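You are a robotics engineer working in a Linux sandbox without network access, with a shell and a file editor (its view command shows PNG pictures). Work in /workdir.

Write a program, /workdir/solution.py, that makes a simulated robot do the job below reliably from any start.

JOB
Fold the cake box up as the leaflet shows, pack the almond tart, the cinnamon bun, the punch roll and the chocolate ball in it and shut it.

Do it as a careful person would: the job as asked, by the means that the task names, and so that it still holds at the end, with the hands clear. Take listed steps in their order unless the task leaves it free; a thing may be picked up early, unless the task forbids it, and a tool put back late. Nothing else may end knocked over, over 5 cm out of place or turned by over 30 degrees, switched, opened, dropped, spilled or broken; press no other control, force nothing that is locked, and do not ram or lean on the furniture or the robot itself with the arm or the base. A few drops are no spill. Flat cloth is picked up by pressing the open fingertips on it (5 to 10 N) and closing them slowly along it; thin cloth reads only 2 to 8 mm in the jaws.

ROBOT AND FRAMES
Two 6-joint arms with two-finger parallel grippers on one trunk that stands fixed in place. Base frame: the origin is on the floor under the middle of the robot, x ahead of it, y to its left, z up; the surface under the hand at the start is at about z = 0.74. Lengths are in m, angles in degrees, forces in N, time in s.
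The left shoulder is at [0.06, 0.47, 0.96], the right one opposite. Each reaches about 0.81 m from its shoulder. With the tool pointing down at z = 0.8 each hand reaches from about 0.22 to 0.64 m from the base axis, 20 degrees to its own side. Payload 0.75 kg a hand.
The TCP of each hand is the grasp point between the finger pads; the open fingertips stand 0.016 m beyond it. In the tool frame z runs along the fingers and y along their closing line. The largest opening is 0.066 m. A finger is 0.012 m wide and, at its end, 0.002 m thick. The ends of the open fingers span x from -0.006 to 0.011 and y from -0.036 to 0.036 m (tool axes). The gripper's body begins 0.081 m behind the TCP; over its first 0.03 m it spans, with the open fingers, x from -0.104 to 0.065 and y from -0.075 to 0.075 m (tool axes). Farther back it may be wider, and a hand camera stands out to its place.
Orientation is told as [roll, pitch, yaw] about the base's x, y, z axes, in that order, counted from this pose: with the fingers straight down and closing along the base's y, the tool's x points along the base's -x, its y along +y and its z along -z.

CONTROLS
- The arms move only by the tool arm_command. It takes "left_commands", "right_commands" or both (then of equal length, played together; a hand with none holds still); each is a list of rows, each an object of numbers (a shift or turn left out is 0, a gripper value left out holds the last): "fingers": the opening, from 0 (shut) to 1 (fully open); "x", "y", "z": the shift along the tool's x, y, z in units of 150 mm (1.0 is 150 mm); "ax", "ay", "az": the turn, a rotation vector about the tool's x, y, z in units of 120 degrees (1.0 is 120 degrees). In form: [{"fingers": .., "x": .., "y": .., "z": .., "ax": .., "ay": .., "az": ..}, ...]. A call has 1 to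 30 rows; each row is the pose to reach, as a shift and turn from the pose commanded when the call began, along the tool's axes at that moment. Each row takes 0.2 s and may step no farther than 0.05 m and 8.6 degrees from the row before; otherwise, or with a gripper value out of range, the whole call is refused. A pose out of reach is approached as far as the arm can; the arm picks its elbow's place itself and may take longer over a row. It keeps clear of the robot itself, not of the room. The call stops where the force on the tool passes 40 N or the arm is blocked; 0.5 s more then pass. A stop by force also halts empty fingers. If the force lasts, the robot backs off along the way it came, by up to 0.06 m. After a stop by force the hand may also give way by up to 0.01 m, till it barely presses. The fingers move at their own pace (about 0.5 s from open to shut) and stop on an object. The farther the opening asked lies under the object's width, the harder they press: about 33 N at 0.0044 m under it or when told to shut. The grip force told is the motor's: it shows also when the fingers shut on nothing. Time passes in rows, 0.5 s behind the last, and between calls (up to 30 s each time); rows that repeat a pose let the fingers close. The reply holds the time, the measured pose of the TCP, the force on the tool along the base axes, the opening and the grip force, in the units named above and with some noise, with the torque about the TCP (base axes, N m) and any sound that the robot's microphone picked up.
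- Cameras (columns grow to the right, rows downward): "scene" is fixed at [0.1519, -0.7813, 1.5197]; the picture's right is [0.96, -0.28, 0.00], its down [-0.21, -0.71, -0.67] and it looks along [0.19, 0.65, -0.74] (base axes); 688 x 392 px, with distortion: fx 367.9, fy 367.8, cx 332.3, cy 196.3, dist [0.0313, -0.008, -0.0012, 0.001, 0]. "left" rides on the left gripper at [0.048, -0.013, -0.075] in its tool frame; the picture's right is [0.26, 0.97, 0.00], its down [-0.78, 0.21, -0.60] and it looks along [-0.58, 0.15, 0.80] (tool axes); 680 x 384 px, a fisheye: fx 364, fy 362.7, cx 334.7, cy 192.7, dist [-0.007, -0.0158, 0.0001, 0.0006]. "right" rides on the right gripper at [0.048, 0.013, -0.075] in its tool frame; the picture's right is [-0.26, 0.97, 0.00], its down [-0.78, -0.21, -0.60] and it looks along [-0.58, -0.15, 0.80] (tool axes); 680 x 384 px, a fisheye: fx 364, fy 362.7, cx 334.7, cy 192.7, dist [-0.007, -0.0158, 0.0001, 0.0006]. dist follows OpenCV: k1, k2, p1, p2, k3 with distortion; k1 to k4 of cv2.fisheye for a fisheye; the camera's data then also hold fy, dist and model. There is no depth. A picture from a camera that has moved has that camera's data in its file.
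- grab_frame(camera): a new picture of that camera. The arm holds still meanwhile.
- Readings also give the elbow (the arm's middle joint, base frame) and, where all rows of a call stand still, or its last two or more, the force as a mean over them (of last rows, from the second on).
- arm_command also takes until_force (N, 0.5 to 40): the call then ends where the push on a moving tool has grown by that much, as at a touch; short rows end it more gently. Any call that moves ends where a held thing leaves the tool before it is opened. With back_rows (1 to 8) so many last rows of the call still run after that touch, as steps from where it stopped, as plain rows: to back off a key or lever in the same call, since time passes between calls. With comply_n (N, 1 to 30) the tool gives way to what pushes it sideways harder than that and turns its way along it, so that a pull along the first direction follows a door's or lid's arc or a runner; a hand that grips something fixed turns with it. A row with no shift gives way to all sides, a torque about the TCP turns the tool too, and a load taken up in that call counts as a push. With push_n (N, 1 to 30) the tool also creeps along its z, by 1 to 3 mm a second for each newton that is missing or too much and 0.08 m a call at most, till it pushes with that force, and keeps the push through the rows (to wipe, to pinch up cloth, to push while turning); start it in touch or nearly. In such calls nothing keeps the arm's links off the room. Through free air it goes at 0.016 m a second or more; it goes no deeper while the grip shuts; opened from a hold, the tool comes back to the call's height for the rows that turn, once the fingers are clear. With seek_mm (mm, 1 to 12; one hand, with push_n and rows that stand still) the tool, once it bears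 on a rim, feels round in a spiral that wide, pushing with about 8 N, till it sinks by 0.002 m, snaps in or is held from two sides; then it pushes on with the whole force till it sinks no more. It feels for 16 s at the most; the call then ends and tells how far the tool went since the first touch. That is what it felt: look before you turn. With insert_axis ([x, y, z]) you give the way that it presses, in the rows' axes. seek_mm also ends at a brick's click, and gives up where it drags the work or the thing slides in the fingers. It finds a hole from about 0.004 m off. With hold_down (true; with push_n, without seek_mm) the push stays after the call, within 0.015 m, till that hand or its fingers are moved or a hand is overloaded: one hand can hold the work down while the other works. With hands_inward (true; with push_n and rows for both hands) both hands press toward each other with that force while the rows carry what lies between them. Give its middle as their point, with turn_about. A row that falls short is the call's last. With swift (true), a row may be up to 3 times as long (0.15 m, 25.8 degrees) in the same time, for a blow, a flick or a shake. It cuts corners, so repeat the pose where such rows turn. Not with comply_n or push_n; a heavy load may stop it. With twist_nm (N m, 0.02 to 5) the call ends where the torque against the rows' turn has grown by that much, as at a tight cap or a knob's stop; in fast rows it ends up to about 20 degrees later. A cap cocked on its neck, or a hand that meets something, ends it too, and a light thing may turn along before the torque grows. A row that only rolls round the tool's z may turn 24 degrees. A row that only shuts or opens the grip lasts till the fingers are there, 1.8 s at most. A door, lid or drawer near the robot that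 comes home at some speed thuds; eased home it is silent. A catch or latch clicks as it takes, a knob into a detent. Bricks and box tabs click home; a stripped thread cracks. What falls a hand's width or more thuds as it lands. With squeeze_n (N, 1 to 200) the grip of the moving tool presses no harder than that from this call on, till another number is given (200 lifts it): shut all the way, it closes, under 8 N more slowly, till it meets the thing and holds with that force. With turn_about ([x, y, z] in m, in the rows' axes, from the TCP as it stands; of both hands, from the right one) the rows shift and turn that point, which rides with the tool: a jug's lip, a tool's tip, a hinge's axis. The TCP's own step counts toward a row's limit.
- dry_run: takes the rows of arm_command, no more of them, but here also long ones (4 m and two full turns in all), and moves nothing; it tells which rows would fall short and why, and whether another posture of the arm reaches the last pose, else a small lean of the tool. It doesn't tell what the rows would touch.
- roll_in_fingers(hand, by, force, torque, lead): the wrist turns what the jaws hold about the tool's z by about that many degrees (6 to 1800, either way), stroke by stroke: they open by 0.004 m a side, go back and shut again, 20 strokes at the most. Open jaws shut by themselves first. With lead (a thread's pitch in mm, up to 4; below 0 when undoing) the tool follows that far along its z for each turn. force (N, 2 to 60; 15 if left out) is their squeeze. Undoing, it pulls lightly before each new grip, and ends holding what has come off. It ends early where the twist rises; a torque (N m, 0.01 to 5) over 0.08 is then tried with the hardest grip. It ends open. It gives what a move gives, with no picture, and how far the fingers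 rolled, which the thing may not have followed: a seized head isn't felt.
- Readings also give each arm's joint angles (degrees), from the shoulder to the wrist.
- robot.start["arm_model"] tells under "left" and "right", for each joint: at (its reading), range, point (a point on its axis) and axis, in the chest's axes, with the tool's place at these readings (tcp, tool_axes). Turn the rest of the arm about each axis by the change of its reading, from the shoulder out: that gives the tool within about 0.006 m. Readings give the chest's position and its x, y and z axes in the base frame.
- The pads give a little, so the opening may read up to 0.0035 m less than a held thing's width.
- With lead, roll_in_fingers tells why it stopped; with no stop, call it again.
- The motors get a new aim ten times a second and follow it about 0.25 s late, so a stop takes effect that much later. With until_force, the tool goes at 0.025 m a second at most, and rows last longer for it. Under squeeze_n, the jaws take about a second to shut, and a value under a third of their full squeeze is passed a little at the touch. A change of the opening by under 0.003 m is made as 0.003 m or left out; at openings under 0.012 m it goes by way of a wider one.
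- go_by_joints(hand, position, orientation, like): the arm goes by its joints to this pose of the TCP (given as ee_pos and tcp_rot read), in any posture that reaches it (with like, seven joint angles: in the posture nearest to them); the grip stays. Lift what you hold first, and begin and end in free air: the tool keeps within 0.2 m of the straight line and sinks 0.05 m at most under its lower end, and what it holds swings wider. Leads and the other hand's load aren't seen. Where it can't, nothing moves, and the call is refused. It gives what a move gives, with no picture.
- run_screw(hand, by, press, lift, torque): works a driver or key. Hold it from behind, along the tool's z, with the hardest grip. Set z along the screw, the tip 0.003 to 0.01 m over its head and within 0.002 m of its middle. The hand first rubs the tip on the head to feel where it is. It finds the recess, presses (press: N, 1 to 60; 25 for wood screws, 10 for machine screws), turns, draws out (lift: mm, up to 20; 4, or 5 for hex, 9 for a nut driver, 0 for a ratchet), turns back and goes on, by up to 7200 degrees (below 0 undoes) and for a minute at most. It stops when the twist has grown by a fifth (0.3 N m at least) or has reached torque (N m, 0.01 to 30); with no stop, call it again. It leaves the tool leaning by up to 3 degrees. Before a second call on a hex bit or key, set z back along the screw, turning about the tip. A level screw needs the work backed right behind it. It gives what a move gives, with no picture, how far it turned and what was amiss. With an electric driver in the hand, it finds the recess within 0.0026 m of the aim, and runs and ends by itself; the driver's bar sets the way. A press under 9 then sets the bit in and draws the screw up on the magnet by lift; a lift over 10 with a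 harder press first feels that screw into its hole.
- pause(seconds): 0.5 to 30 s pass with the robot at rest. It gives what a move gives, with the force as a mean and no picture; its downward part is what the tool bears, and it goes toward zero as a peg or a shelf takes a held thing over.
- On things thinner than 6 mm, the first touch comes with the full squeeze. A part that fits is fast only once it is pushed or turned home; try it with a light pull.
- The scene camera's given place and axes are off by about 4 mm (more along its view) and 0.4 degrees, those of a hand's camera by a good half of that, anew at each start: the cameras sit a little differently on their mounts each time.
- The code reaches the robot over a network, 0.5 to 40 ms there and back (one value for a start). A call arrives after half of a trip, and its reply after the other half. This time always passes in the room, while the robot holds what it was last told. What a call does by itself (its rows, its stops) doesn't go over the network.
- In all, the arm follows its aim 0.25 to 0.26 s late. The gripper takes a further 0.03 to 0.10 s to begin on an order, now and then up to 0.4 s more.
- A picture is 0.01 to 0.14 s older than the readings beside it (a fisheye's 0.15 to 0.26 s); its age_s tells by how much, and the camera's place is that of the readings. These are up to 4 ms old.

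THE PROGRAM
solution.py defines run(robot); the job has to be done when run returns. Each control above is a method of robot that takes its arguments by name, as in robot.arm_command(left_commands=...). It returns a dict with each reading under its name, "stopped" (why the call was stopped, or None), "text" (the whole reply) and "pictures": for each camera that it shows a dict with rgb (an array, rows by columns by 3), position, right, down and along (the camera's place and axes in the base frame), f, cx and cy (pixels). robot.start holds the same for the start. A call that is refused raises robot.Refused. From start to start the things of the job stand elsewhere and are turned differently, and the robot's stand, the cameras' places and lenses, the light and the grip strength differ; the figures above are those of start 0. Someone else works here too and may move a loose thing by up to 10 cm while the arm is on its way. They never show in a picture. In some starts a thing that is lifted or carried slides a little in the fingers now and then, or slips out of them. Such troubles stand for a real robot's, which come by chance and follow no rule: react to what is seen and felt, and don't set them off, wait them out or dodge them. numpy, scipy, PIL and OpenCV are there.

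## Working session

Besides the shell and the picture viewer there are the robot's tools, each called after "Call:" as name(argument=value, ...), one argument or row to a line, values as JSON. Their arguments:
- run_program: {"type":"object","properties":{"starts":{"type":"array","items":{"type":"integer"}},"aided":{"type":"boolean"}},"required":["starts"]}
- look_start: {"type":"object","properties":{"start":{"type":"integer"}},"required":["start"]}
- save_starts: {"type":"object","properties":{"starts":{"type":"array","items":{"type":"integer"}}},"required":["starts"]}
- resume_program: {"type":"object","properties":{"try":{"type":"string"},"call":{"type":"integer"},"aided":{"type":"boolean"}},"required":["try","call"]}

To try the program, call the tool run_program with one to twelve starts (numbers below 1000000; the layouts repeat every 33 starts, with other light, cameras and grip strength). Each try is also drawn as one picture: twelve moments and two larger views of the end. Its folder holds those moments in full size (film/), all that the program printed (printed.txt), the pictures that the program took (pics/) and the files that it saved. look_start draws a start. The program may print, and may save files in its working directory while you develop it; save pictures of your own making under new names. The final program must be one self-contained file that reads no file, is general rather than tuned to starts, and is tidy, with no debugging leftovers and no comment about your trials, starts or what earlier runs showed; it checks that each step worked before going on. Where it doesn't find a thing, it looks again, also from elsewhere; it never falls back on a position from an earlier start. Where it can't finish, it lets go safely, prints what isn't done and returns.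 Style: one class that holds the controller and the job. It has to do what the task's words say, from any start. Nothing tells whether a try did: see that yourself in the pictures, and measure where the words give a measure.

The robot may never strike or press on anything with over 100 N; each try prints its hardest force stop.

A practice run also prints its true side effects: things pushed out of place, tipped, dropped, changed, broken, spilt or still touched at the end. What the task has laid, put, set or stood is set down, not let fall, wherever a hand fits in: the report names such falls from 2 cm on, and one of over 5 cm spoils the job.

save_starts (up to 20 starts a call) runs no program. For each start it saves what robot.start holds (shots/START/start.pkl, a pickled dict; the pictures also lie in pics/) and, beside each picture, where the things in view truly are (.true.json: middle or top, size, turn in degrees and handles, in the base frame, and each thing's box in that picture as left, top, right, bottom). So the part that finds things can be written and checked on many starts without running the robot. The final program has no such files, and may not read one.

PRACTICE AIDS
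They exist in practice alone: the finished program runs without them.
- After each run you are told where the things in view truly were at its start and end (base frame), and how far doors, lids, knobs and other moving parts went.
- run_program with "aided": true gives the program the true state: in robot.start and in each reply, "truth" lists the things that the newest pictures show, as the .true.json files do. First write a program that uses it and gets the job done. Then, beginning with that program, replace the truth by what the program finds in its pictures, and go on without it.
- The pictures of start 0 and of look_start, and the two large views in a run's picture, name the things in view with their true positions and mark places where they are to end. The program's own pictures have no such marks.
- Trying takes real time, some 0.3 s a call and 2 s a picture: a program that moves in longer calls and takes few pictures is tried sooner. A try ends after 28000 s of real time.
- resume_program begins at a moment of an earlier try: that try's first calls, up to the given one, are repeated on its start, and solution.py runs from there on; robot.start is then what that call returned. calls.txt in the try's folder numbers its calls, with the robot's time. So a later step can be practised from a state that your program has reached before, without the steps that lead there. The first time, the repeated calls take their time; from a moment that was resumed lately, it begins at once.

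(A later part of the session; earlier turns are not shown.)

```bash
cd /workdir; cat > tab.py <<'E'
import json,pickle,glob,numpy as np
names=set()
for i in range(33):
    T={}
    for f in glob.glob(f'shots/{i}/pics/*.true.json'):
        for t in json.load(open(f))['things']: T[t['name']]=t
    names|=set(T)
    s=pickle.load(open(f'shots/{i}/start.pkl','rb'))
    b=T['cake box']
    print(i,b['centre'],b['size'],b['yaw'],'|',*[ (n.split()[1],T[n]['centre'][:2],T[n]['size'],T[n]['yaw']) if n in T else None for n in ['almond tart','cinnamon bun','punch roll','chocolate ball']])
    print('    ',s['left_ee_pos'],s['right_ee_pos'],s['chest position'],s['pictures']['scene']['position'],s['pictures']['scene']['f'],s['pictures']['left']['f'],s['arm_model']['left']['point'][0])
print(names)
E
python3 tab.py
```

```text
0 [0.326, -0.18, 0.741] [0.167, 0.174, 0.002] 170.0 | ('tart', [0.408, 0.156], [0.059, 0.044, 0.024], -26.0) ('bun', [0.459, 0.294], [0.054, 0.053, 0.026], -19.0) ('roll', [0.585, 0.226], [0.068, 0.025, 0.025], 94.0) ('ball', [0.262, 0.103], [0.039, 0.038, 0.032], -24.0)
     [0.4299, 0.3061, 0.9971] [0.3448, -0.0666, 0.9647] [-0.0002, 0.0001, 0.9601] [ 0.1519 -0.7813  1.5197] 367.9 364.0 [0.06, 0.47, -0.048]
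1 [0.372, -0.16, 0.741] [0.167, 0.174, 0.002] 165.0 | ('tart', [0.313, 0.148], [0.059, 0.044, 0.024], -101.0) ('bun', [0.334, 0.273], [0.054, 0.053, 0.026], 152.0) ('roll', [0.368, 0.356], [0.068, 0.025, 0.025], 142.0) ('ball', [0.455, 0.121], [0.039, 0.038, 0.032], 96.0)
     [0.4517, 0.2973, 0.9995] [0.2758, -0.0852, 1.07] [-0.0001, -0.0, 0.96] [-0.4277 -1.1384  1.9482] 524.4 364.0 [0.06, 0.47, -0.0481]
2 [0.383, -0.293, 0.741] [0.167, 0.174, 0.002] 131.0 | ('tart', [0.511, -0.059], [0.059, 0.044, 0.024], -165.0) ('bun', [0.345, 0.038], [0.054, 0.053, 0.026], -76.0) ('roll', [0.334, -0.075], [0.068, 0.025, 0.025], 93.0) ('ball', [0.645, -0.131], [0.039, 0.038, 0.032], -16.0)
     [0.2869, 0.0292, 1.042] [0.3868, -0.2922, 1.0235] [0.0001, -0.0001, 0.96] [0.5649 0.9552 2.0807] 524.4 364.0 [0.06, 0.47, -0.0481]
3 [0.319, -0.183, 0.741] [0.167, 0.174, 0.002] 137.0 | ('tart', [0.658, -0.099], [0.059, 0.044, 0.024], -138.0) ('bun', [0.52, -0.003], [0.054, 0.053, 0.026], 117.0) ('roll', [0.492, 0.069], [0.068, 0.025, 0.025], -145.0) ('ball', [0.556, -0.103], [0.039, 0.038, 0.032], -136.0)
     [0.2821, 0.0616, 1.039] [0.4563, -0.3, 0.9969] [0.0002, 0.0, 0.96] [0.4075 0.3229 1.5889] 445.4 364.0 [0.06, 0.47, -0.048]
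4 [0.503, -0.203, 0.741] [0.167, 0.174, 0.002] -179.0 | ('tart', [0.6, 0.169], [0.059, 0.044, 0.024], 161.0) ('bun', [0.351, 0.044], [0.054, 0.053, 0.026], -115.0) ('roll', [0.51, 0.119], [0.068, 0.025, 0.025], 67.0) ('ball', [0.411, 0.221], [0.039, 0.038, 0.032], -13.0)
     [0.2706, 0.102, 1.0664] [0.2729, -0.0961, 1.0544] [-0.0001, 0.0003, 0.9599] [ 0.1225 -0.8974  1.4071] 437.3 364.0 [0.06, 0.47, -0.048]
5 [0.353, -0.17, 0.741] [0.167, 0.174, 0.002] 149.0 | ('tart', [0.322, 0.075], [0.059, 0.044, 0.024], -150.0) ('bun', [0.586, 0.165], [0.054, 0.053, 0.026], 39.0) ('roll', [0.439, 0.097], [0.068, 0.025, 0.025], 35.0) ('ball', [0.536, 0.001], [0.039, 0.038, 0.032], 0.0)
     [0.3343, 0.1143, 1.0112] [0.3246, -0.1385, 1.0155] [-0.0, -0.0, 0.9601] [ 0.0942 -0.7489  1.5104] 358.8 364.0 [0.06, 0.47, -0.048]
6 [0.323, -0.163, 0.741] [0.167, 0.174, 0.002] -166.0 | ('tart', [0.417, 0.088], [0.059, 0.044, 0.024], 86.0) ('bun', [0.482, 0.215], [0.054, 0.053, 0.026], -157.0) ('roll', [0.33, 0.179], [0.068, 0.025, 0.025], 11.0) ('ball', [0.528, 0.061], [0.039, 0.038, 0.032], 43.0)
     [0.3615, 0.2095, 1.0207] [0.3189, -0.1503, 1.0504] [0.0, 0.0001, 0.96] [-0.1418  0.4567  1.3634] 524.4 364.0 [0.06, 0.47, -0.0481]
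7 [0.391, -0.015, 0.741] [0.167, 0.174, 0.002] 149.0 | ('tart', [0.518, 0.265], [0.059, 0.044, 0.024], 26.0) ('bun', [0.369, 0.231], [0.054, 0.053, 0.026], -117.0) ('roll', [0.272, 0.158], [0.068, 0.025, 0.025], 15.0) ('ball', [0.536, 0.159], [0.039, 0.038, 0.032], 51.0)
     [0.334, 0.2527, 1.0695] [0.3462, -0.0621, 0.9925] [-0.0, -0.0002, 0.96] [ 0.1425 -1.0317  1.5601] 524.4 364.0 [0.06, 0.47, -0.048]
8 [0.354, -0.041, 0.741] [0.167, 0.174, 0.002] 175.0 | ('tart', [0.432, 0.265], [0.059, 0.044, 0.024], -35.0) ('bun', [0.283, 0.249], [0.054, 0.053, 0.026], 138.0) ('roll', [0.524, 0.3], [0.068, 0.025, 0.025], 160.0) ('ball', [0.514, 0.186], [0.039, 0.038, 0.032], 44.0)
     [0.3538, 0.3274, 0.9707] [0.3498, -0.0224, 0.9665] [0.0001, 0.0001, 0.96] [ 0.3142 -0.7432  1.4191] 388.3 364.0 [0.06, 0.47, -0.048]
9 [0.343, -0.079, 0.741] [0.167, 0.174, 0.002] -152.0 | ('tart', [0.329, 0.34], [0.059, 0.044, 0.024], 117.0) ('bun', [0.448, 0.264], [0.054, 0.053, 0.026], 36.0) ('roll', [0.518, 0.038], [0.068, 0.025, 0.025], -46.0) ('ball', [0.419, 0.167], [0.039, 0.038, 0.032], 146.0)
     [0.381, 0.2575, 0.9877] [0.2824, -0.0567, 1.0693] [-0.0, 0.0001, 0.96] [-0.1543  0.5082  1.4763] 504.4 364.0 [0.06, 0.47, -0.0481]
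10 [0.36, -0.033, 0.741] [0.167, 0.174, 0.002] 150.0 | ('tart', [0.376, 0.209], [0.059, 0.044, 0.024], -99.0) ('bun', [0.368, 0.37], [0.054, 0.053, 0.026], -107.0) ('roll', [0.213, 0.184], [0.068, 0.025, 0.025], -106.0) ('ball', [0.54, 0.176], [0.039, 0.038, 0.032], 60.0)
     [0.402, 0.4453, 0.9985] [0.3499, -0.0193, 0.9755] [-0.0001, -0.0001, 0.9598] [-0.1838  0.5218  1.4759] 524.4 364.0 [0.06, 0.47, -0.048]
11 [0.41, -0.125, 0.741] [0.167, 0.174, 0.002] 150.0 | ('tart', [0.327, 0.252], [0.059, 0.044, 0.024], -177.0) ('bun', [0.459, 0.226], [0.054, 0.053, 0.026], 52.0) ('roll', [0.539, 0.141], [0.068, 0.025, 0.025], -144.0) ('ball', [0.449, 0.059], [0.039, 0.038, 0.032], 77.0)
     [0.3422, 0.2409, 1.069] [0.3935, -0.1354, 0.9668] [0.0, 0.0, 0.96] [-0.3713 -0.7877  2.258 ] 524.4 364.0 [0.06, 0.47, -0.0481]
12 [0.43, -0.204, 0.741] [0.167, 0.174, 0.002] 166.0 | ('tart', [0.461, 0.078], [0.059, 0.044, 0.024], -9.0) ('bun', [0.375, 0.073], [0.054, 0.053, 0.026], 63.0) ('roll', [0.327, 0.167], [0.068, 0.025, 0.025], -82.0) ('ball', [0.531, 0.148], [0.039, 0.038, 0.032], -118.0)
     [0.3323, 0.1217, 1.0447] [0.3746, -0.1827, 0.9957] [-0.0, -0.0001, 0.9599] [ 0.1508 -0.8445  1.4312] 453.3 364.0 [0.06, 0.47, -0.0481]
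13 [0.35, -0.092, 0.741] [0.167, 0.174, 0.002] 177.0 | ('tart', [0.563, 0.347], [0.059, 0.044, 0.024], 108.0) ('bun', [0.436, 0.314], [0.054, 0.053, 0.026], -152.0) ('roll', [0.34, 0.222], [0.068, 0.025, 0.025], 65.0) ('ball', [0.477, 0.128], [0.039, 0.038, 0.032], -53.0)
     [0.4116, 0.406, 1.0688] [0.348, -0.0414, 0.9626] [-0.0001, -0.0001, 0.9601] [-0.3074  0.7035  1.6953] 524.4 364.0 [0.06, 0.47, -0.048]
14 [0.44, -0.296, 0.741] [0.167, 0.174, 0.002] 156.0 | ('tart', [0.309, 0.177], [0.059, 0.044, 0.024], 158.0) ('bun', [0.414, 0.176], [0.054, 0.053, 0.026], 116.0) ('roll', [0.369, 0.027], [0.068, 0.025, 0.025], -25.0) ('ball', [0.484, -0.019], [0.039, 0.038, 0.032], -136.0)
     [0.329, 0.1284, 1.0284] [0.3185, -0.1526, 1.0331] [-0.0001, -0.0, 0.96] [-0.2448 -1.2073  2.1746] 524.4 364.0 [0.06, 0.47, -0.0481]
15 [0.353, -0.16, 0.741] [0.167, 0.174, 0.002] -158.0 | ('tart', [0.574, 0.145], [0.059, 0.044, 0.024], 76.0) ('bun', [0.371, 0.152], [0.054, 0.053, 0.026], 178.0) ('roll', [0.485, 0.016], [0.068, 0.025, 0.025], 115.0) ('ball', [0.468, 0.143], [0.039, 0.038, 0.032], -170.0)
     [0.3832, 0.2194, 1.0205] [0.2713, -0.0999, 1.062] [-0.0001, 0.0001, 0.9601] [ 0.1948 -0.7242  1.5642] 393.9 364.0 [0.06, 0.47, -0.0481]
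16 [0.271, -0.208, 0.741] [0.167, 0.174, 0.002] -168.0 | ('tart', [0.534, 0.201], [0.059, 0.044, 0.024], 99.0) ('bun', [0.404, 0.253], [0.054, 0.053, 0.026], -71.0) ('roll', [0.33, 0.114], [0.068, 0.025, 0.025], 8.0) ('ball', [0.524, 0.034], [0.039, 0.038, 0.032], 35.0)
     [0.3231, 0.1437, 1.0236] [0.3245, -0.1378, 0.9982] [0.0, -0.0, 0.96] [-0.0201 -1.1173  1.6548] 524.4 364.0 [0.06, 0.47, -0.0481]
17 [0.354, -0.069, 0.741] [0.167, 0.174, 0.002] 173.0 | ('tart', [0.548, 0.231], [0.059, 0.044, 0.024], -107.0) ('bun', [0.376, 0.225], [0.054, 0.053, 0.026], -144.0) ('roll', [0.269, 0.269], [0.068, 0.025, 0.025], -73.0) ('ball', [0.336, 0.418], [0.039, 0.038, 0.032], 31.0)
     [0.3146, 0.3494, 1.0721] [0.3506, 0.004, 0.9888] [-0.0, 0.0, 0.9601] [ 0.1401 -0.8243  1.8511] 476.4 364.0 [0.06, 0.47, -0.048]
18 [0.345, -0.104, 0.741] [0.167, 0.174, 0.002] -148.0 | ('tart', [0.476, 0.293], [0.059, 0.044, 0.024], 85.0) ('bun', [0.286, 0.165], [0.054, 0.053, 0.026], -130.0) ('roll', [0.48, 0.077], [0.068, 0.025, 0.025], -126.0) ('ball', [0.549, 0.193], [0.039, 0.038, 0.032], -120.0)
     [0.4137, 0.2737, 1.01] [0.2778, -0.0768, 1.0414] [0.0, -0.0, 0.9599] [-0.2246 -1.0303  1.5363] 524.4 364.0 [0.06, 0.47, -0.048]
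19 [0.378, -0.213, 0.741] [0.167, 0.174, 0.002] 161.0 | ('tart', [0.426, 0.063], [0.059, 0.044, 0.024], -112.0) ('bun', [0.553, 0.28], [0.054, 0.053, 0.026], 152.0) ('roll', [0.42, 0.176], [0.068, 0.025, 0.025], 12.0) ('ball', [0.564, -0.063], [0.039, 0.038, 0.032], 116.0)
     [0.3227, 0.1448, 1.0116] [0.3563, -0.2186, 1.0328] [0.0, 0.0001, 0.96] [ 0.1914 -1.2214  1.5665] 520.1 364.0 [0.06, 0.47, -0.0481]
20 [0.43, -0.219, 0.741] [0.167, 0.174, 0.002] 167.0 | ('tart', [0.482, 0.017], [0.059, 0.044, 0.024], 172.0) ('bun', [0.424, 0.098], [0.054, 0.053, 0.026], 174.0) ('roll', [0.332, 0.146], [0.068, 0.025, 0.025], 18.0) ('ball', [0.518, 0.099], [0.039, 0.038, 0.032], 171.0)
     [0.2606, 0.1263, 1.0705] [0.3196, -0.1498, 1.062] [-0.0001, 0.0001, 0.9598] [ 0.1767 -0.7848  1.5166] 356.8 364.0 [0.06, 0.47, -0.048]
21 [0.373, -0.157, 0.741] [0.167, 0.174, 0.002] -169.0 | ('tart', [0.363, 0.06], [0.059, 0.044, 0.024], -7.0) ('bun', [0.501, 0.266], [0.054, 0.053, 0.026], 31.0) ('roll', [0.445, 0.139], [0.068, 0.025, 0.025], 136.0) ('ball', [0.522, 0.012], [0.039, 0.038, 0.032], -107.0)
     [0.3141, 0.1634, 1.0413] [0.3275, -0.1297, 0.9913] [0.0, 0.0003, 0.9601] [ 0.0662 -0.807   1.421 ] 455.8 364.0 [0.06, 0.47, -0.048]
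22 [0.339, -0.139, 0.741] [0.167, 0.174, 0.002] 178.0 | ('tart', [0.408, 0.21], [0.059, 0.044, 0.024], 45.0) ('bun', [0.392, 0.115], [0.054, 0.053, 0.026], 1.0) ('roll', [0.548, 0.107], [0.068, 0.025, 0.025], -37.0) ('ball', [0.318, 0.177], [0.039, 0.038, 0.032], -91.0)
     [0.3095, 0.1729, 1.0684] [0.3388, -0.0964, 1.0298] [-0.0001, -0.0, 0.9599] [ 0.0042 -0.7584  1.4024] 454.6 364.0 [0.06, 0.47, -0.0481]
23 [0.309, -0.1, 0.741] [0.167, 0.174, 0.002] 127.0 | ('tart', [0.516, 0.062], [0.059, 0.044, 0.024], 40.0) ('bun', [0.685, 0.146], [0.054, 0.053, 0.026], -47.0) ('roll', [0.557, 0.194], [0.068, 0.025, 0.025], -79.0) ('ball', [0.599, 0.107], [0.039, 0.038, 0.032], 108.0)
     [0.3471, 0.2329, 1.0081] [0.3377, -0.0991, 1.0354] [-0.0001, -0.0, 0.96] [0.762  0.5031 1.5048] 456.1 364.0 [0.06, 0.47, -0.048]
24 [0.452, -0.161, 0.741] [0.167, 0.174, 0.002] 175.0 | ('tart', [0.332, 0.276], [0.059, 0.044, 0.024], 85.0) ('bun', [0.475, 0.135], [0.054, 0.053, 0.026], 3.0) ('roll', [0.357, 0.163], [0.068, 0.025, 0.025], 149.0) ('ball', [0.412, 0.229], [0.039, 0.038, 0.032], 78.0)
     [0.3441, 0.2379, 1.0031] [0.2823, -0.0558, 1.0409] [0.0002, 0.0001, 0.9601] [-0.7042 -0.9441  1.9433] 524.4 364.0 [0.06, 0.47, -0.048]
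25 [0.382, -0.135, 0.741] [0.167, 0.174, 0.002] -169.0 | ('tart', [0.302, 0.163], [0.059, 0.044, 0.024], -117.0) ('bun', [0.551, 0.305], [0.054, 0.053, 0.026], -130.0) ('roll', [0.598, 0.084], [0.068, 0.025, 0.025], -87.0) ('ball', [0.475, 0.269], [0.039, 0.038, 0.032], -83.0)
     [0.364, 0.2599, 0.9961] [0.3437, -0.0756, 1.0027] [-0.0, 0.0001, 0.9601] [ 0.0645 -0.7699  1.4133] 472.6 364.0 [0.06, 0.47, -0.048]
26 [0.455, -0.099, 0.741] [0.167, 0.174, 0.002] -179.0 | ('tart', [0.335, 0.232], [0.059, 0.044, 0.024], 108.0) ('bun', [0.503, 0.174], [0.054, 0.053, 0.026], 52.0) ('roll', [0.437, 0.248], [0.068, 0.025, 0.025], -168.0) ('ball', [0.527, 0.103], [0.039, 0.038, 0.032], -4.0)
     [0.3168, 0.157, 1.0547] [0.3446, -0.0661, 0.9838] [-0.0002, -0.0001, 0.9599] [0.237  0.5767 1.4391] 472.8 364.0 [0.06, 0.47, -0.0481]
27 [0.31, -0.11, 0.741] [0.167, 0.174, 0.002] -177.0 | ('tart', [0.481, 0.09], [0.059, 0.044, 0.024], 113.0) ('bun', [0.551, 0.18], [0.054, 0.053, 0.026], -135.0) ('roll', [0.388, 0.245], [0.068, 0.025, 0.025], -137.0) ('ball', [0.575, -0.032], [0.039, 0.038, 0.032], 0.0)
     [0.362, 0.2096, 1.0296] [0.3351, -0.1073, 0.9705] [-0.0001, 0.0001, 0.9599] [0.2299 0.6358 1.3559] 468.3 364.0 [0.06, 0.47, -0.0481]
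28 [0.349, -0.249, 0.741] [0.167, 0.174, 0.002] 167.0 | ('tart', [0.412, 0.036], [0.059, 0.044, 0.024], 81.0) ('bun', [0.583, 0.078], [0.054, 0.053, 0.026], -101.0) ('roll', [0.266, 0.167], [0.068, 0.025, 0.025], 53.0) ('ball', [0.298, 0.084], [0.039, 0.038, 0.032], -142.0)
     [0.2836, 0.0567, 1.0538] [0.3411, -0.2425, 1.0741] [-0.0002, 0.0, 0.9599] [ 0.2541 -1.2563  1.5853] 524.4 364.0 [0.06, 0.47, -0.048]
29 [0.393, -0.247, 0.741] [0.167, 0.174, 0.002] -138.0 | ('tart', [0.36, 0.287], [0.059, 0.044, 0.024], 19.0) ('bun', [0.499, 0.107], [0.054, 0.053, 0.026], -168.0) ('roll', [0.389, 0.065], [0.068, 0.025, 0.025], 123.0) ('ball', [0.328, 0.191], [0.039, 0.038, 0.032], -5.0)
     [0.3092, 0.1731, 1.0724] [0.3386, -0.0958, 1.0026] [-0.0, 0.0001, 0.9601] [ 0.1556 -0.8763  1.5425] 497.3 364.0 [0.06, 0.47, -0.048]
30 [0.333, -0.13, 0.741] [0.167, 0.174, 0.002] 138.0 | ('tart', [0.466, -0.026], [0.059, 0.044, 0.024], -95.0) ('bun', [0.573, -0.009], [0.054, 0.053, 0.026], -43.0) ('roll', [0.678, 0.13], [0.068, 0.025, 0.025], 117.0) ('ball', [0.542, 0.1], [0.039, 0.038, 0.032], -70.0)
     [0.3272, 0.1336, 0.9941] [0.3313, -0.121, 1.0489] [0.0001, 0.0001, 0.96] [0.4659 0.6847 1.3985] 524.4 364.0 [0.06, 0.47, -0.0481]
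31 [0.424, -0.147, 0.741] [0.167, 0.174, 0.002] -171.0 | ('tart', [0.264, 0.127], [0.059, 0.044, 0.024], -43.0) ('bun', [0.423, 0.373], [0.054, 0.053, 0.026], 133.0) ('roll', [0.431, 0.156], [0.068, 0.025, 0.025], 131.0) ('ball', [0.539, 0.236], [0.039, 0.038, 0.032], -109.0)
     [0.4041, 0.2983, 1.0648] [0.3488, -0.0396, 1.0124] [0.0, 0.0, 0.96] [ 0.0955 -1.2016  1.5642] 524.4 364.0 [0.06, 0.47, -0.048]
32 [0.39, -0.216, 0.741] [0.167, 0.174, 0.002] -164.0 | ('tart', [0.358, 0.042], [0.059, 0.044, 0.024], 168.0) ('bun', [0.464, 0.049], [0.054, 0.053, 0.026], -25.0) ('roll', [0.397, 0.278], [0.068, 0.025, 0.025], -37.0) ('ball', [0.435, 0.127], [0.039, 0.038, 0.032], 173.0)
     [0.3753, 0.1825, 1.0064] [0.3238, -0.1405, 1.0284] [-0.0002, 0.0, 0.96] [0.0747 0.5467 1.972 ] 524.4 364.0 [0.06, 0.47, -0.048]
{'cake box left back ear', 'cake box left lid wing', 'cinnamon bun', 'cake box inner wall', 'cake box leaflet', 'cake box left front ear', 'cake box right side', 'cake box back wall', 'cake box right front ear', 'punch roll', 'cake box left side', 'cake box right lid wing', 'cake box lid', 'almond tart', 'cake box', 'cake box inside', 'chocolate ball', 'cake box front wall', 'cake box right back ear', 'cake box wall top'}
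```

```bash
cd /workdir; cat > tab2.py <<'E'
import json,pickle,glob,numpy as np
seen={}
for i in range(33):
    T={}
    for f in glob.glob(f'shots/{i}/pics/*.true.json'):
        for t in json.load(open(f))['things']: T[t['name']]=t
    b=T['cake box inside']
    a=np.radians(b['yaw']);R=np.array([[np.cos(a),-np.sin(a),0],[np.sin(a),np.cos(a),0],[0,0,1]])
    c=np.array(b['top'])
    if 'cake box leaflet' in T: print(i,T['cake box leaflet'], R.T@(np.array(T['cake box leaflet']['centre'])-c))
    for n,t in T.items():
        if 'pivot' in t:
            seen.setdefault(n,[]).append(np.r_[R.T@(np.array(t['centre'])-c),R.T@(np.array(t['pivot'])-c),R.T@np.array(t['axis']),R.T@(np.array(t['handles'][0])-c) if 'handles' in t else [0,0,0],t['shut_open']])
np.set_printoptions(precision=4,suppress=True,linewidth=200)
for n,v in seen.items(): print(f'{n:26s}',len(v),np.mean(v,0))
E
python3 tab2.py
```

```text
2 {'name': 'cake box leaflet', 'centre': [0.525, -0.481, 0.873], 'size': [0.42, 0.193, 0.265], 'yaw': -136.0, 'tilt': 0, 'foot_top_z': [0.74, 1.005], 'box': [-62, -58, 132, 286]} [-0.23504578  0.01617034  0.131     ]
3 {'name': 'cake box leaflet', 'centre': [0.493, -0.472, 0.873], 'size': [0.42, 0.193, 0.265], 'yaw': -126.0, 'tilt': 0, 'foot_top_z': [0.74, 1.005], 'box': [-64, -5, 71, 231]} [-0.32508442  0.09201151  0.131     ]
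31 {'name': 'cake box leaflet', 'centre': [0.691, -0.032, 0.873], 'size': [0.42, 0.193, 0.265], 'yaw': -81.0, 'tilt': 0, 'foot_top_z': [0.74, 1.005], 'box': [-4, 83, 220, 382]} [-0.28185918 -0.07280385  0.131     ]
cake box front wall        33 [-0.0001 -0.1145 -0.001  -0.     -0.0883 -0.001  -1.0002  0.0005  0.      0.      0.      0.     90.      0.    ]
cake box wall top          32 [-0.0001 -0.1428 -0.001  -0.0002 -0.1404 -0.001  -1.0002  0.0007  0.      0.      0.      0.     90.      0.    ]
cake box inner wall        31 [-0.0002 -0.1707 -0.001  -0.0002 -0.1451 -0.001  -1.0003  0.0009  0.     -0.0002 -0.1886 -0.001  90.      0.    ]
cake box right front ear   33 [ 0.1091 -0.1152 -0.001   0.1099 -0.086  -0.001  -1.0002  0.0005  0.      0.1049 -0.1379 -0.001  90.      0.    ]
cake box left front ear    31 [-0.1094 -0.1151 -0.001  -0.1101 -0.0858 -0.001  -1.0002  0.0011  0.     -0.0988 -0.1379 -0.001  90.      0.    ]
cake box right side        33 [ 0.1096 -0.0012 -0.001   0.0835 -0.0013 -0.001  -0.0005 -1.0002  0.      0.      0.      0.     90.      0.    ]
cake box left side         32 [-0.1095 -0.0011 -0.001  -0.0836 -0.0011 -0.001   0.0009  1.0002  0.      0.      0.      0.     90.      0.    ]
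cake box back wall         32 [ 0.      0.112  -0.001   0.0001  0.0859 -0.001   1.0002 -0.0009  0.      0.      0.      0.     90.      0.    ]
cake box right back ear    32 [ 0.1093  0.1111 -0.001   0.1099  0.0834 -0.001   1.0003 -0.0005  0.      0.105   0.1324 -0.001  90.      0.    ]
cake box left back ear     27 [-0.1092  0.1112 -0.001  -0.11    0.0836 -0.001   1.0002 -0.0004  0.     -0.0987  0.1325 -0.001  90.      0.    ]
cake box lid               1 [-0.0015  0.2219 -0.001  -0.0013  0.1381 -0.001   0.9998  0.0058  0.      0.      0.      0.     90.      0.    ]
cake box right lid wing    5 [ 0.1008  0.2251 -0.001   0.0802  0.2218 -0.001  -0.0009 -0.9998  0.      0.1172  0.2376 -0.001  90.      0.    ]
cake box left lid wing     1 [-0.1022  0.2244 -0.001  -0.0818  0.2215 -0.001  -0.0058  0.9998  0.     -0.1188  0.2366 -0.001  90.      0.    ]
```

Call:
look_start(
  start=4,
)

```text
time: 0.0
left_ee_pos: [0.2706, 0.102, 1.0664]
left_tcp_rot: [1.1, 0.7, -0.3]
left_contact_force: [0.8, 0.3, 0.5]
left_moment: [-0.02, -0.01, 0.02]
left_opening: 0.066
left_gripper_force: 0.1
left_joint angles: [60.2, 13.9, 0.0, 70.5, 0.1, 96.9, 59.8]
left_elbow: [0.1252, 0.3569, 1.237]
right_ee_pos: [0.2729, -0.0961, 1.0544]
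right_tcp_rot: [-1.1, 0.6, 0.2]
right_contact_force: [0.3, -0.6, -0.3]
right_moment: [0.05, 0.04, 0.0]
right_opening: 0.066
right_gripper_force: 0.2
right_joint angles: [60.4, 15.1, 0.0, 71.0, 0.0, 95.1, 60.1]
right_elbow: [0.127, -0.3521, 1.234]
chest position: [-0.0001, 0.0003, 0.9599]
chest axes: [[1.0, -0.0002, 0.0], [0.0002, 1.0, 0.0], [0.0, 0.0, 1.0]]
pictures: runs/003_start4/pics/000_scene.png, runs/003_start4/pics/000_right.png, runs/003_start4/pics/000_left.png
```

```bash
cd /workdir; cat > lib.py <<'E'
import numpy as np, cv2, pickle, time
from scipy.spatial.transform import Rotation as Rot
np.set_printoptions(precision=4,suppress=True,linewidth=200)
R0=np.diag([-1.,1,-1])
def rpy2R(r): return Rot.from_euler('xyz',r,degrees=True).as_matrix()@R0
def R2rpy(R): return Rot.from_matrix(R@R0).as_euler('xyz',degrees=True)
class B:
    def __init__(s,robot):
        s.r=robot; s.last=robot.start; s.cmd={}; s.n=0
        for h in ('left','right'): s.cmd[h]=s.pose(h)
    def pose(s,h): return np.array(s.last[h+'_ee_pos']),rpy2R(s.last[h+'_tcp_rot'])
    def move(s,h,p,R=None,fingers=None,step=0.04,hold=0,**kw):
        p0,Ra=s.cmd[h]
        if R is None: R=Ra
        p=np.array(p,float)
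        rv=Rot.from_matrix(Ra.T@R).as_rotvec(degrees=True); d=Ra.T@(p-p0)
        n=int(max(1,np.ceil(np.linalg.norm(d)/step),np.ceil(np.linalg.norm(rv)/8)))
        rows=[]
        for k in list(range(1,n+1))+[n]*hold:
            t=k/n
            row=dict(zip(('x','y','z','ax','ay','az'),map(float,np.r_[d*t/0.15,rv*t/120])))
            if fingers is not None: row['fingers']=fingers
            rows.append(row)
        s.last=s.r.arm_command(**{h+'_commands':rows},**kw)
        s.cmd[h]=(p,R)
        return s.last
    def frame(s,cam):
        return s.r.grab_frame(camera=cam)
E
cat > solution.py <<'E'
import sys,os
sys.path.insert(0,'/workdir')
print(os.getcwd(),os.listdir('.'))
from lib import *
def run(robot):
    b=B(robot)
    print([m for m in dir(robot) if m[0]!='_'])
    print(robot.start.get('truth'))
    yaw=9
    c=np.array([0.691,-0.032,0.873])
    Rz=Rot.from_euler('z',yaw,degrees=True).as_matrix()
    n=Rz@np.array([-0.81,0,0.59]); u=Rz@np.array([0.59,0,0.81]); l=Rz@np.array([0,1,0.])
    b.move('left',[0.35,0.4,1.05])
    for (a,v,dist) in [(0,0,0.3),(-0.15,0.08,0.17),(-0.05,0.08,0.17),(0.05,0.08,0.17),(0.15,0.08,0.17),(0.15,-0.0,0.17),(0.05,-0.0,0.17),(-0.05,-0.0,0.17),(-0.15,-0.0,0.17),(-0.13,-0.09,0.17),(0,-0.09,0.17),(0.13,-0.09,0.17)]:
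        R=rpy2R([0,-40,yaw])
        cam=c+a*l+v*u+dist*n
        p=cam-R@np.array([0.048,0.013,-0.075])
        r=b.move('right',p,R)
        print(p,r['text'],list(r['pictures']))
        r=b.frame('right')
        print(r.keys(),r['text'])
E
```

```text
(no output)
```

Call:
run_program(
  starts=[31],
  aided=true,
)

```text
start 31: the program ran to its end; ended at 16 s after 25 calls; force stops 0; side effects: none; picture: runs/004_start31/film.png
truly, at the start (base frame, m): cake box middle [0.424, -0.147, 0.741], turned -171.0 degrees; almond tart middle [0.264, 0.127, 0.752], turned -43.0 degrees; cake box inside top [0.424, -0.148, 0.742], turned -171.0 degrees; cinnamon bun middle [0.423, 0.373, 0.753], turned 133.0 degrees; punch roll middle [0.431, 0.156, 0.752], turned 131.0 degrees; chocolate ball middle [0.539, 0.236, 0.756], turned -109.0 degrees; cake box right front ear middle [0.299, -0.051, 0.741], turned to -0.0 degrees (shut 90.0, open 0.0); cake box front wall middle [0.407, -0.035, 0.741], turned to -0.0 degrees (shut 90.0, open 0.0); cake box wall top middle [0.403, -0.007, 0.741], turned to -0.0 degrees (shut 90.0, open 0.0); cake box inner wall middle [0.399, 0.02, 0.741], turned to -0.0 degrees (shut 90.0, open 0.0); cake box right side middle [0.315, -0.163, 0.741], turned to -0.0 degrees (shut 90.0, open 0.0); cake box left front ear middle [0.515, -0.018, 0.741], turned to -0.0 degrees (shut 90.0, open 0.0); cake box left side middle [0.532, -0.131, 0.741], turned to -0.0 degrees (shut 90.0, open 0.0); cake box right back ear middle [0.332, -0.275, 0.741], turned to 0.0 degrees (shut 90.0, open 0.0); cake box back wall middle [0.441, -0.259, 0.741], turned to -0.0 degrees (shut 90.0, open 0.0); cake box leaflet middle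 [0.691, -0.032, 0.873], turned -81.0 degrees
truly, at the end (base frame, m): cake box middle [0.424, -0.147, 0.741], turned -171.0 degrees; almond tart middle [0.264, 0.127, 0.752], turned -43.0 degrees; cake box inside top [0.424, -0.148, 0.742], turned -171.0 degrees; cinnamon bun middle [0.423, 0.373, 0.753], turned 133.0 degrees; punch roll middle [0.431, 0.156, 0.752], turned 131.0 degrees; chocolate ball middle [0.539, 0.236, 0.756], turned -109.0 degrees; cake box left back ear middle [0.548, -0.242, 0.741], turned to 0.0 degrees (shut 90.0, open 0.0); cake box left side middle [0.532, -0.131, 0.741], turned to -0.0 degrees (shut 90.0, open 0.0); cake box back wall middle [0.441, -0.259, 0.741], turned to -0.0 degrees (shut 90.0, open 0.0); cake box leaflet middle [0.691, -0.032, 0.873], turned -81.0 degrees; cake box left lid wing middle [0.557, -0.356, 0.741], turned to 0.0 degrees (shut 90.0, open 0.0); cake box left front ear middle [0.515, -0.018, 0.741], turned to -0.0 degrees (shut 90.0, open 0.0); cake box lid middle [0.457, -0.367, 0.741], turned to 0.0 degrees (shut 90.0, open 0.0); cake box front wall middle [0.407, -0.035, 0.741], turned to -0.0 degrees (shut 90.0, open 0.0); cake box right back ear middle [0.332, -0.275, 0.741], turned to 0.0 degrees (shut 90.0, open 0.0); cake box wall top middle [0.403, -0.007, 0.741], turned to -0.0 degrees (shut 90.0, open 0.0)
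truly, parts that move: cake box right front ear turns from 90 (shut) to 0 (open) degrees: -0 at the start, -0 to -0 on the way, -0 at the end; cake box front wall turns from 90 (shut) to 0 (open) degrees: -0 at the start, -0 to -0 on the way, -0 at the end; cake box wall top turns from 90 (shut) to 0 (open) degrees: -0 at the start, -0 to -0 on the way, -0 at the end; cake box inner wall turns from 90 (shut) to 0 (open) degrees: -0 at the start, -0 to -0 on the way, -0 at the end; cake box right side turns from 90 (shut) to 0 (open) degrees: -0 at the start, -0 to -0 on the way, -0 at the end; cake box left front ear turns from 90 (shut) to 0 (open) degrees: -0 at the start, -0 to -0 on the way, -0 at the end; cake box left side turns from 90 (shut) to 0 (open) degrees: -0 at the start, -0 to -0 on the way, -0 at the end; cake box right back ear turns from 90 (shut) to 0 (open) degrees: 0 at the start, 0 to 0 on the way, 0 at the end
8  0.8738] time: 13.1
left_ee_pos: [0.351, 0.398, 1.0488]
left_tcp_rot: [0.2, 1.3, -0.1]
left_contact_force: [6.4, -2.9, 2.0]
left_moment: [-0.03, 0.06, 0.08]
left_opening: 0.066
left_gripper_force: 0.1
left_joint angles: [13.8, -10.3, 0.0, 103.6, 0.1, 88.1, 13.7]
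left_elbow: [0.065, 0.4688, 1.2659]
right_ee_pos: [0.6245, -0.457, 0.859]
right_tcp_rot: [2.1, -38.8, 7.6]
right_contact_force: [10.3, -0.4, -3.8]
right_moment: [0.03, 0.08, -0.03]
right_opening: 0.066
right_gripper_force: 0.0
right_joint angles: [-1.4, 29.5, 0.0, 96.7, 26.8, 17.4, -32.8]
right_elbow: [0.26, -0.4752, 1.192]
right joints allow a turn about the tool's z of: [210.0, -140.0]
chest position: [0.0, 0.0, 0.96]
chest axes: [[1.0, 0.0, 0.0], [0.0, 1.0, 0.0], [0.0, 0.0, 1.0]] []
dict_keys(['stopped', 'text', 'taken', 'truth', 'pictures']) taken
[ 0.5885 -0.0614  0.8738] time: 14.5
left_ee_pos: [0.351, 0.398, 1.0488]
left_tcp_rot: [0.2, 1.4, -0.1]
left_contact_force: [6.5, -2.4, 3.4]
left_moment: [-0.04, 0.03, 0.1]
left_opening: 0.066
left_gripper_force: 0.1
left_joint angles: [13.8, -10.3, 0.0, 103.6, 0.1, 88.1, 13.7]
left_elbow: [0.065, 0.4688, 1.2659]
right_ee_pos: [0.6013, -0.3293, 0.8603]
right_tcp_rot: [1.3, -38.7, 8.4]
right_contact_force: [-0.4, -1.2, -2.7]
right_moment: [-0.01, -0.06, 0.06]
right_opening: 0.066
right_gripper_force: 0.0
right_joint angles: [15.8, 28.3, 0.0, 98.5, -13.1, 15.0, 18.5]
right_elbow: [0.2472, -0.4169, 1.196]
right joints allow a turn about the tool's z of: [160.0, -190.0]
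chest position: [0.0, 0.0, 0.96]
chest axes: [[1.0, 0.0, 0.0], [0.0, 1.0, 0.0], [0.0, 0.0, 1.0]] []
dict_keys(['stopped', 'text', 'taken', 'truth', 'pictures']) taken
[0.5682 0.067  0.8738] time: 15.8
left_ee_pos: [0.351, 0.398, 1.0488]
left_tcp_rot: [0.2, 1.4, -0.1]
left_contact_force: [6.3, -2.5, 2.2]
left_moment: [-0.03, 0.0, 0.12]
left_opening: 0.066
left_gripper_force: 0.1
left_joint angles: [13.8, -10.3, 0.0, 103.6, 0.1, 88.1, 13.7]
left_elbow: [0.065, 0.4688, 1.2659]
right_ee_pos: [0.5826, -0.202, 0.8726]
right_tcp_rot: [0.8, -39.7, 8.8]
right_contact_force: [-8.0, -5.7, 2.1]
right_moment: [0.03, -0.04, 0.07]
right_opening: 0.066
right_gripper_force: 0.1
right_joint angles: [31.8, 32.3, 0.0, 89.0, -33.9, 25.0, 49.3]
right_elbow: [0.239, -0.359, 1.1822]
right joints allow a turn about the tool's z of: [120.0, -220.0]
chest position: [0.0, 0.0, 0.96]
chest axes: [[1.0, 0.0, 0.0], [0.0, 1.0, 0.0], [0.0, 0.0, 1.0]] []
dict_keys(['stopped', 'text', 'taken', 'truth', 'pictures']) taken
```

```bash
cd /workdir; ls runs/004_start31 runs/004_start31/*/; cat runs/004_start31/calls.txt; head -c 2500 runs/004_start31/printed.txt | cut -c1-1200; grep -E "^\[|right_ee|right_tcp" runs/004_start31/printed.txt | cut -c1-200
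```

```text
runs/004_start31:
calls.txt
film
film.png
pics
printed.txt
solution.py

runs/004_start31/film/:
00_0s.png
01_0s.png
02_5s.png
03_5s.png
04_5s.png
05_11s.png
06_11s.png
07_16s.png
08_16s.png
09_16s.png
10_16s.png
11_16s.png

runs/004_start31/pics/:
000_left.json
000_left.png
000_right.json
000_right.png
000_scene.json
000_scene.png
003_right.json
003_right.png
005_right.json
005_right.png
008_right.json
008_right.png
010_right.json
010_right.png
012_right.json
012_right.png
014_right.json
014_right.png
016_right.json
016_right.png
019_right.json
019_right.png
021_right.json
021_right.png
023_right.json
023_right.png
025_right.json
025_right.png
028_right.json
028_right.png
1 1.1 s arm_command
2 2.9 s arm_command
3 2.9 s grab_frame
4 4.6 s arm_command
5 4.7 s grab_frame
6 5.4 s arm_command
7 5.4 s grab_frame
8 6.2 s arm_command
9 6.2 s grab_frame
10 6.9 s arm_command
11 7.0 s grab_frame
12 8.3 s arm_command
13 8.4 s grab_frame
14 9.5 s arm_command
15 9.5 s grab_frame
16 10.7 s arm_command
17 10.7 s grab_frame
18 11.9 s arm_command
19 12.0 s grab_frame
20 13.1 s arm_command
21 13.1 s grab_frame
22 14.5 s arm_command
23 14.5 s grab_frame
24 15.8 s arm_command
25 15.9 s grab_frame
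/workdir/runs/004_start31 ['.link', 'solution.py', 'printed.txt', 'pics']
['Refused', 'start']
[{'name': 'cake box', 'centre': [0.424, -0.147, 0.741], 'size': [0.167, 0.174, 0.002], 'yaw': -171.0, 'tilt': 0, 'foot_top_z': [0.74, 0.742]}, {'name': 'almond tart', 'centre': [0.264, 0.127, 0.752], 'size': [0.059, 0.044, 0.024], 'yaw': -43.0, 'tilt': 0, 'foot_top_z': [0.74, 0.764]}, {'name': 'cake box inside', 'top': [0.424, -0.148, 0.742], 'size': [0.141, 0.141], 'yaw': -171.0}, {'name': 'cinnamon bun', 'centre': [0.423, 0.373, 0.753], 'size': [0.054, 0.053, 0.026], 'yaw': 133.0, 'tilt': 0, 'foot_top_z': [0.74, 0.765]}, {'name': 'punch roll', 'centre': [0.431, 0.156, 0.752], 'size': [0.068, 0.025, 0.025], 'yaw': 131.0, 'tilt': 0, 'foot_top_z': [0.74, 0.765]}, {'name': 'chocolate ball', 'centre': [0.539, 0.236, 0.756], 'size': [0.039, 0.038, 0.032], 'yaw': -109.0, 'tilt': 0, 'foot_top_z': [0.74, 0.772]}, {'name': 'cake box right front ear', 'centre': [0.299, -0.051, 0.741], 'handles': [[0.3, -0.028, 0.741]], 'moves': 'turns', 'axis': [0.99, 0.15, 0.0], 'pivot': [0.302, -0.08, 0.741], 'now': -0.0, 'shut_open': [90.0, 0.0]}, {'name': 'cake box front wall', 'centre': [0.407, -0.035, 0.741], 'moves': 'turns', 'axis': [0.99, 0.15, 0.0], 'pivot': [0.411, -0.061, 0.741], 'now': -0.0, 's
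['Refused', 'start']
[{'name': 'cake box', 'centre': [0.424, -0.147, 0.741], 'size': [0.167, 0.174, 0.002], 'yaw': -171.0, 'tilt': 0, 'foot_top_z': [0.74, 0.742]}, {'name': 'almond tart', 'centre': [0.264, 0.127, 0.752], 
[ 0.537  -0.0696  1.0234] time: 2.9
right_ee_pos: [0.5352, -0.0682, 1.0151]
right_tcp_rot: [0.1, -38.9, 8.7]
[ 0.711  -0.1939  1.0115] time: 4.6
right_ee_pos: [0.6844, -0.1778, 1.0084]
right_tcp_rot: [0.8, -39.1, 8.2]
[ 0.6954 -0.0951  1.0115] time: 5.4
right_ee_pos: [0.6847, -0.1755, 1.012]
right_tcp_rot: [1.2, -39.5, 7.9]
[0.6798 0.0037 1.0115] time: 6.2
right_ee_pos: [0.6829, -0.1726, 1.0117]
right_tcp_rot: [1.0, -39.5, 8.3]
[0.6641 0.1024 1.0115] time: 6.9
right_ee_pos: [0.6817, -0.1689, 1.0105]
right_tcp_rot: [0.8, -39.5, 8.6]
[0.6175 0.0951 0.9467] time: 8.3
right_ee_pos: [0.6363, -0.1735, 0.9354]
right_tcp_rot: [0.5, -39.0, 8.6]
[ 0.6331 -0.0037  0.9467] time: 9.5
right_ee_pos: [0.6503, -0.2728, 0.9325]
right_tcp_rot: [0.9, -38.7, 8.1]
[ 0.6488 -0.1025  0.9467] time: 10.7
right_ee_pos: [0.6662, -0.37, 0.9314]
right_tcp_rot: [1.5, -38.7, 7.9]
[ 0.6644 -0.2012  0.9467] time: 11.9
right_ee_pos: [0.6772, -0.4676, 0.9386]
right_tcp_rot: [2.0, -39.4, 7.6]
[ 0.6089 -0.1898  0.8738] time: 13.1
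right_ee_pos: [0.6245, -0.457, 0.859]
right_tcp_rot: [2.1, -38.8, 7.6]
[ 0.5885 -0.0614  0.8738] time: 14.5
right_ee_pos: [0.6013, -0.3293, 0.8603]
right_tcp_rot: [1.3, -38.7, 8.4]
[0.5682 0.067  0.8738] time: 15.8
right_ee_pos: [0.5826, -0.202, 0.8726]
right_tcp_rot: [0.8, -39.7, 8.8]
```

View /workdir/runs/004_start31/film.png

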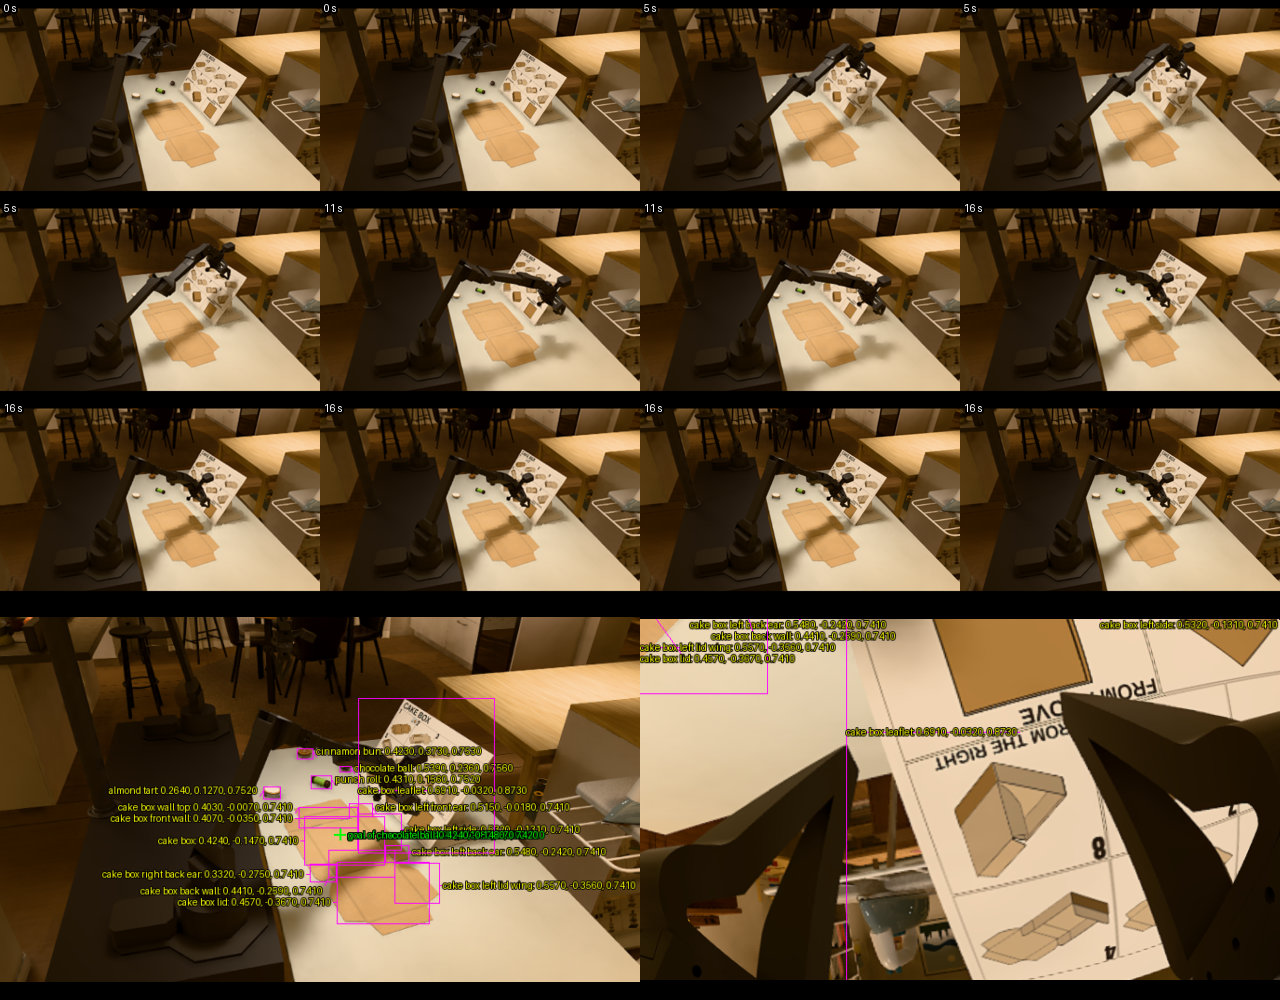

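```bash
cd /workdir; python3 -c "
import cv2,glob,numpy as np
f=sorted(glob.glob('runs/004_start31/pics/0*_right.png'))[1:]
ims=[cv2.imread(x)[::-1,::-1] for x in f]
cv2.imwrite('v/a.png',np.vstack([np.hstack(ims[i*3:i*3+3]) for i in range(4)]))
"
```

```text
(no output)
```

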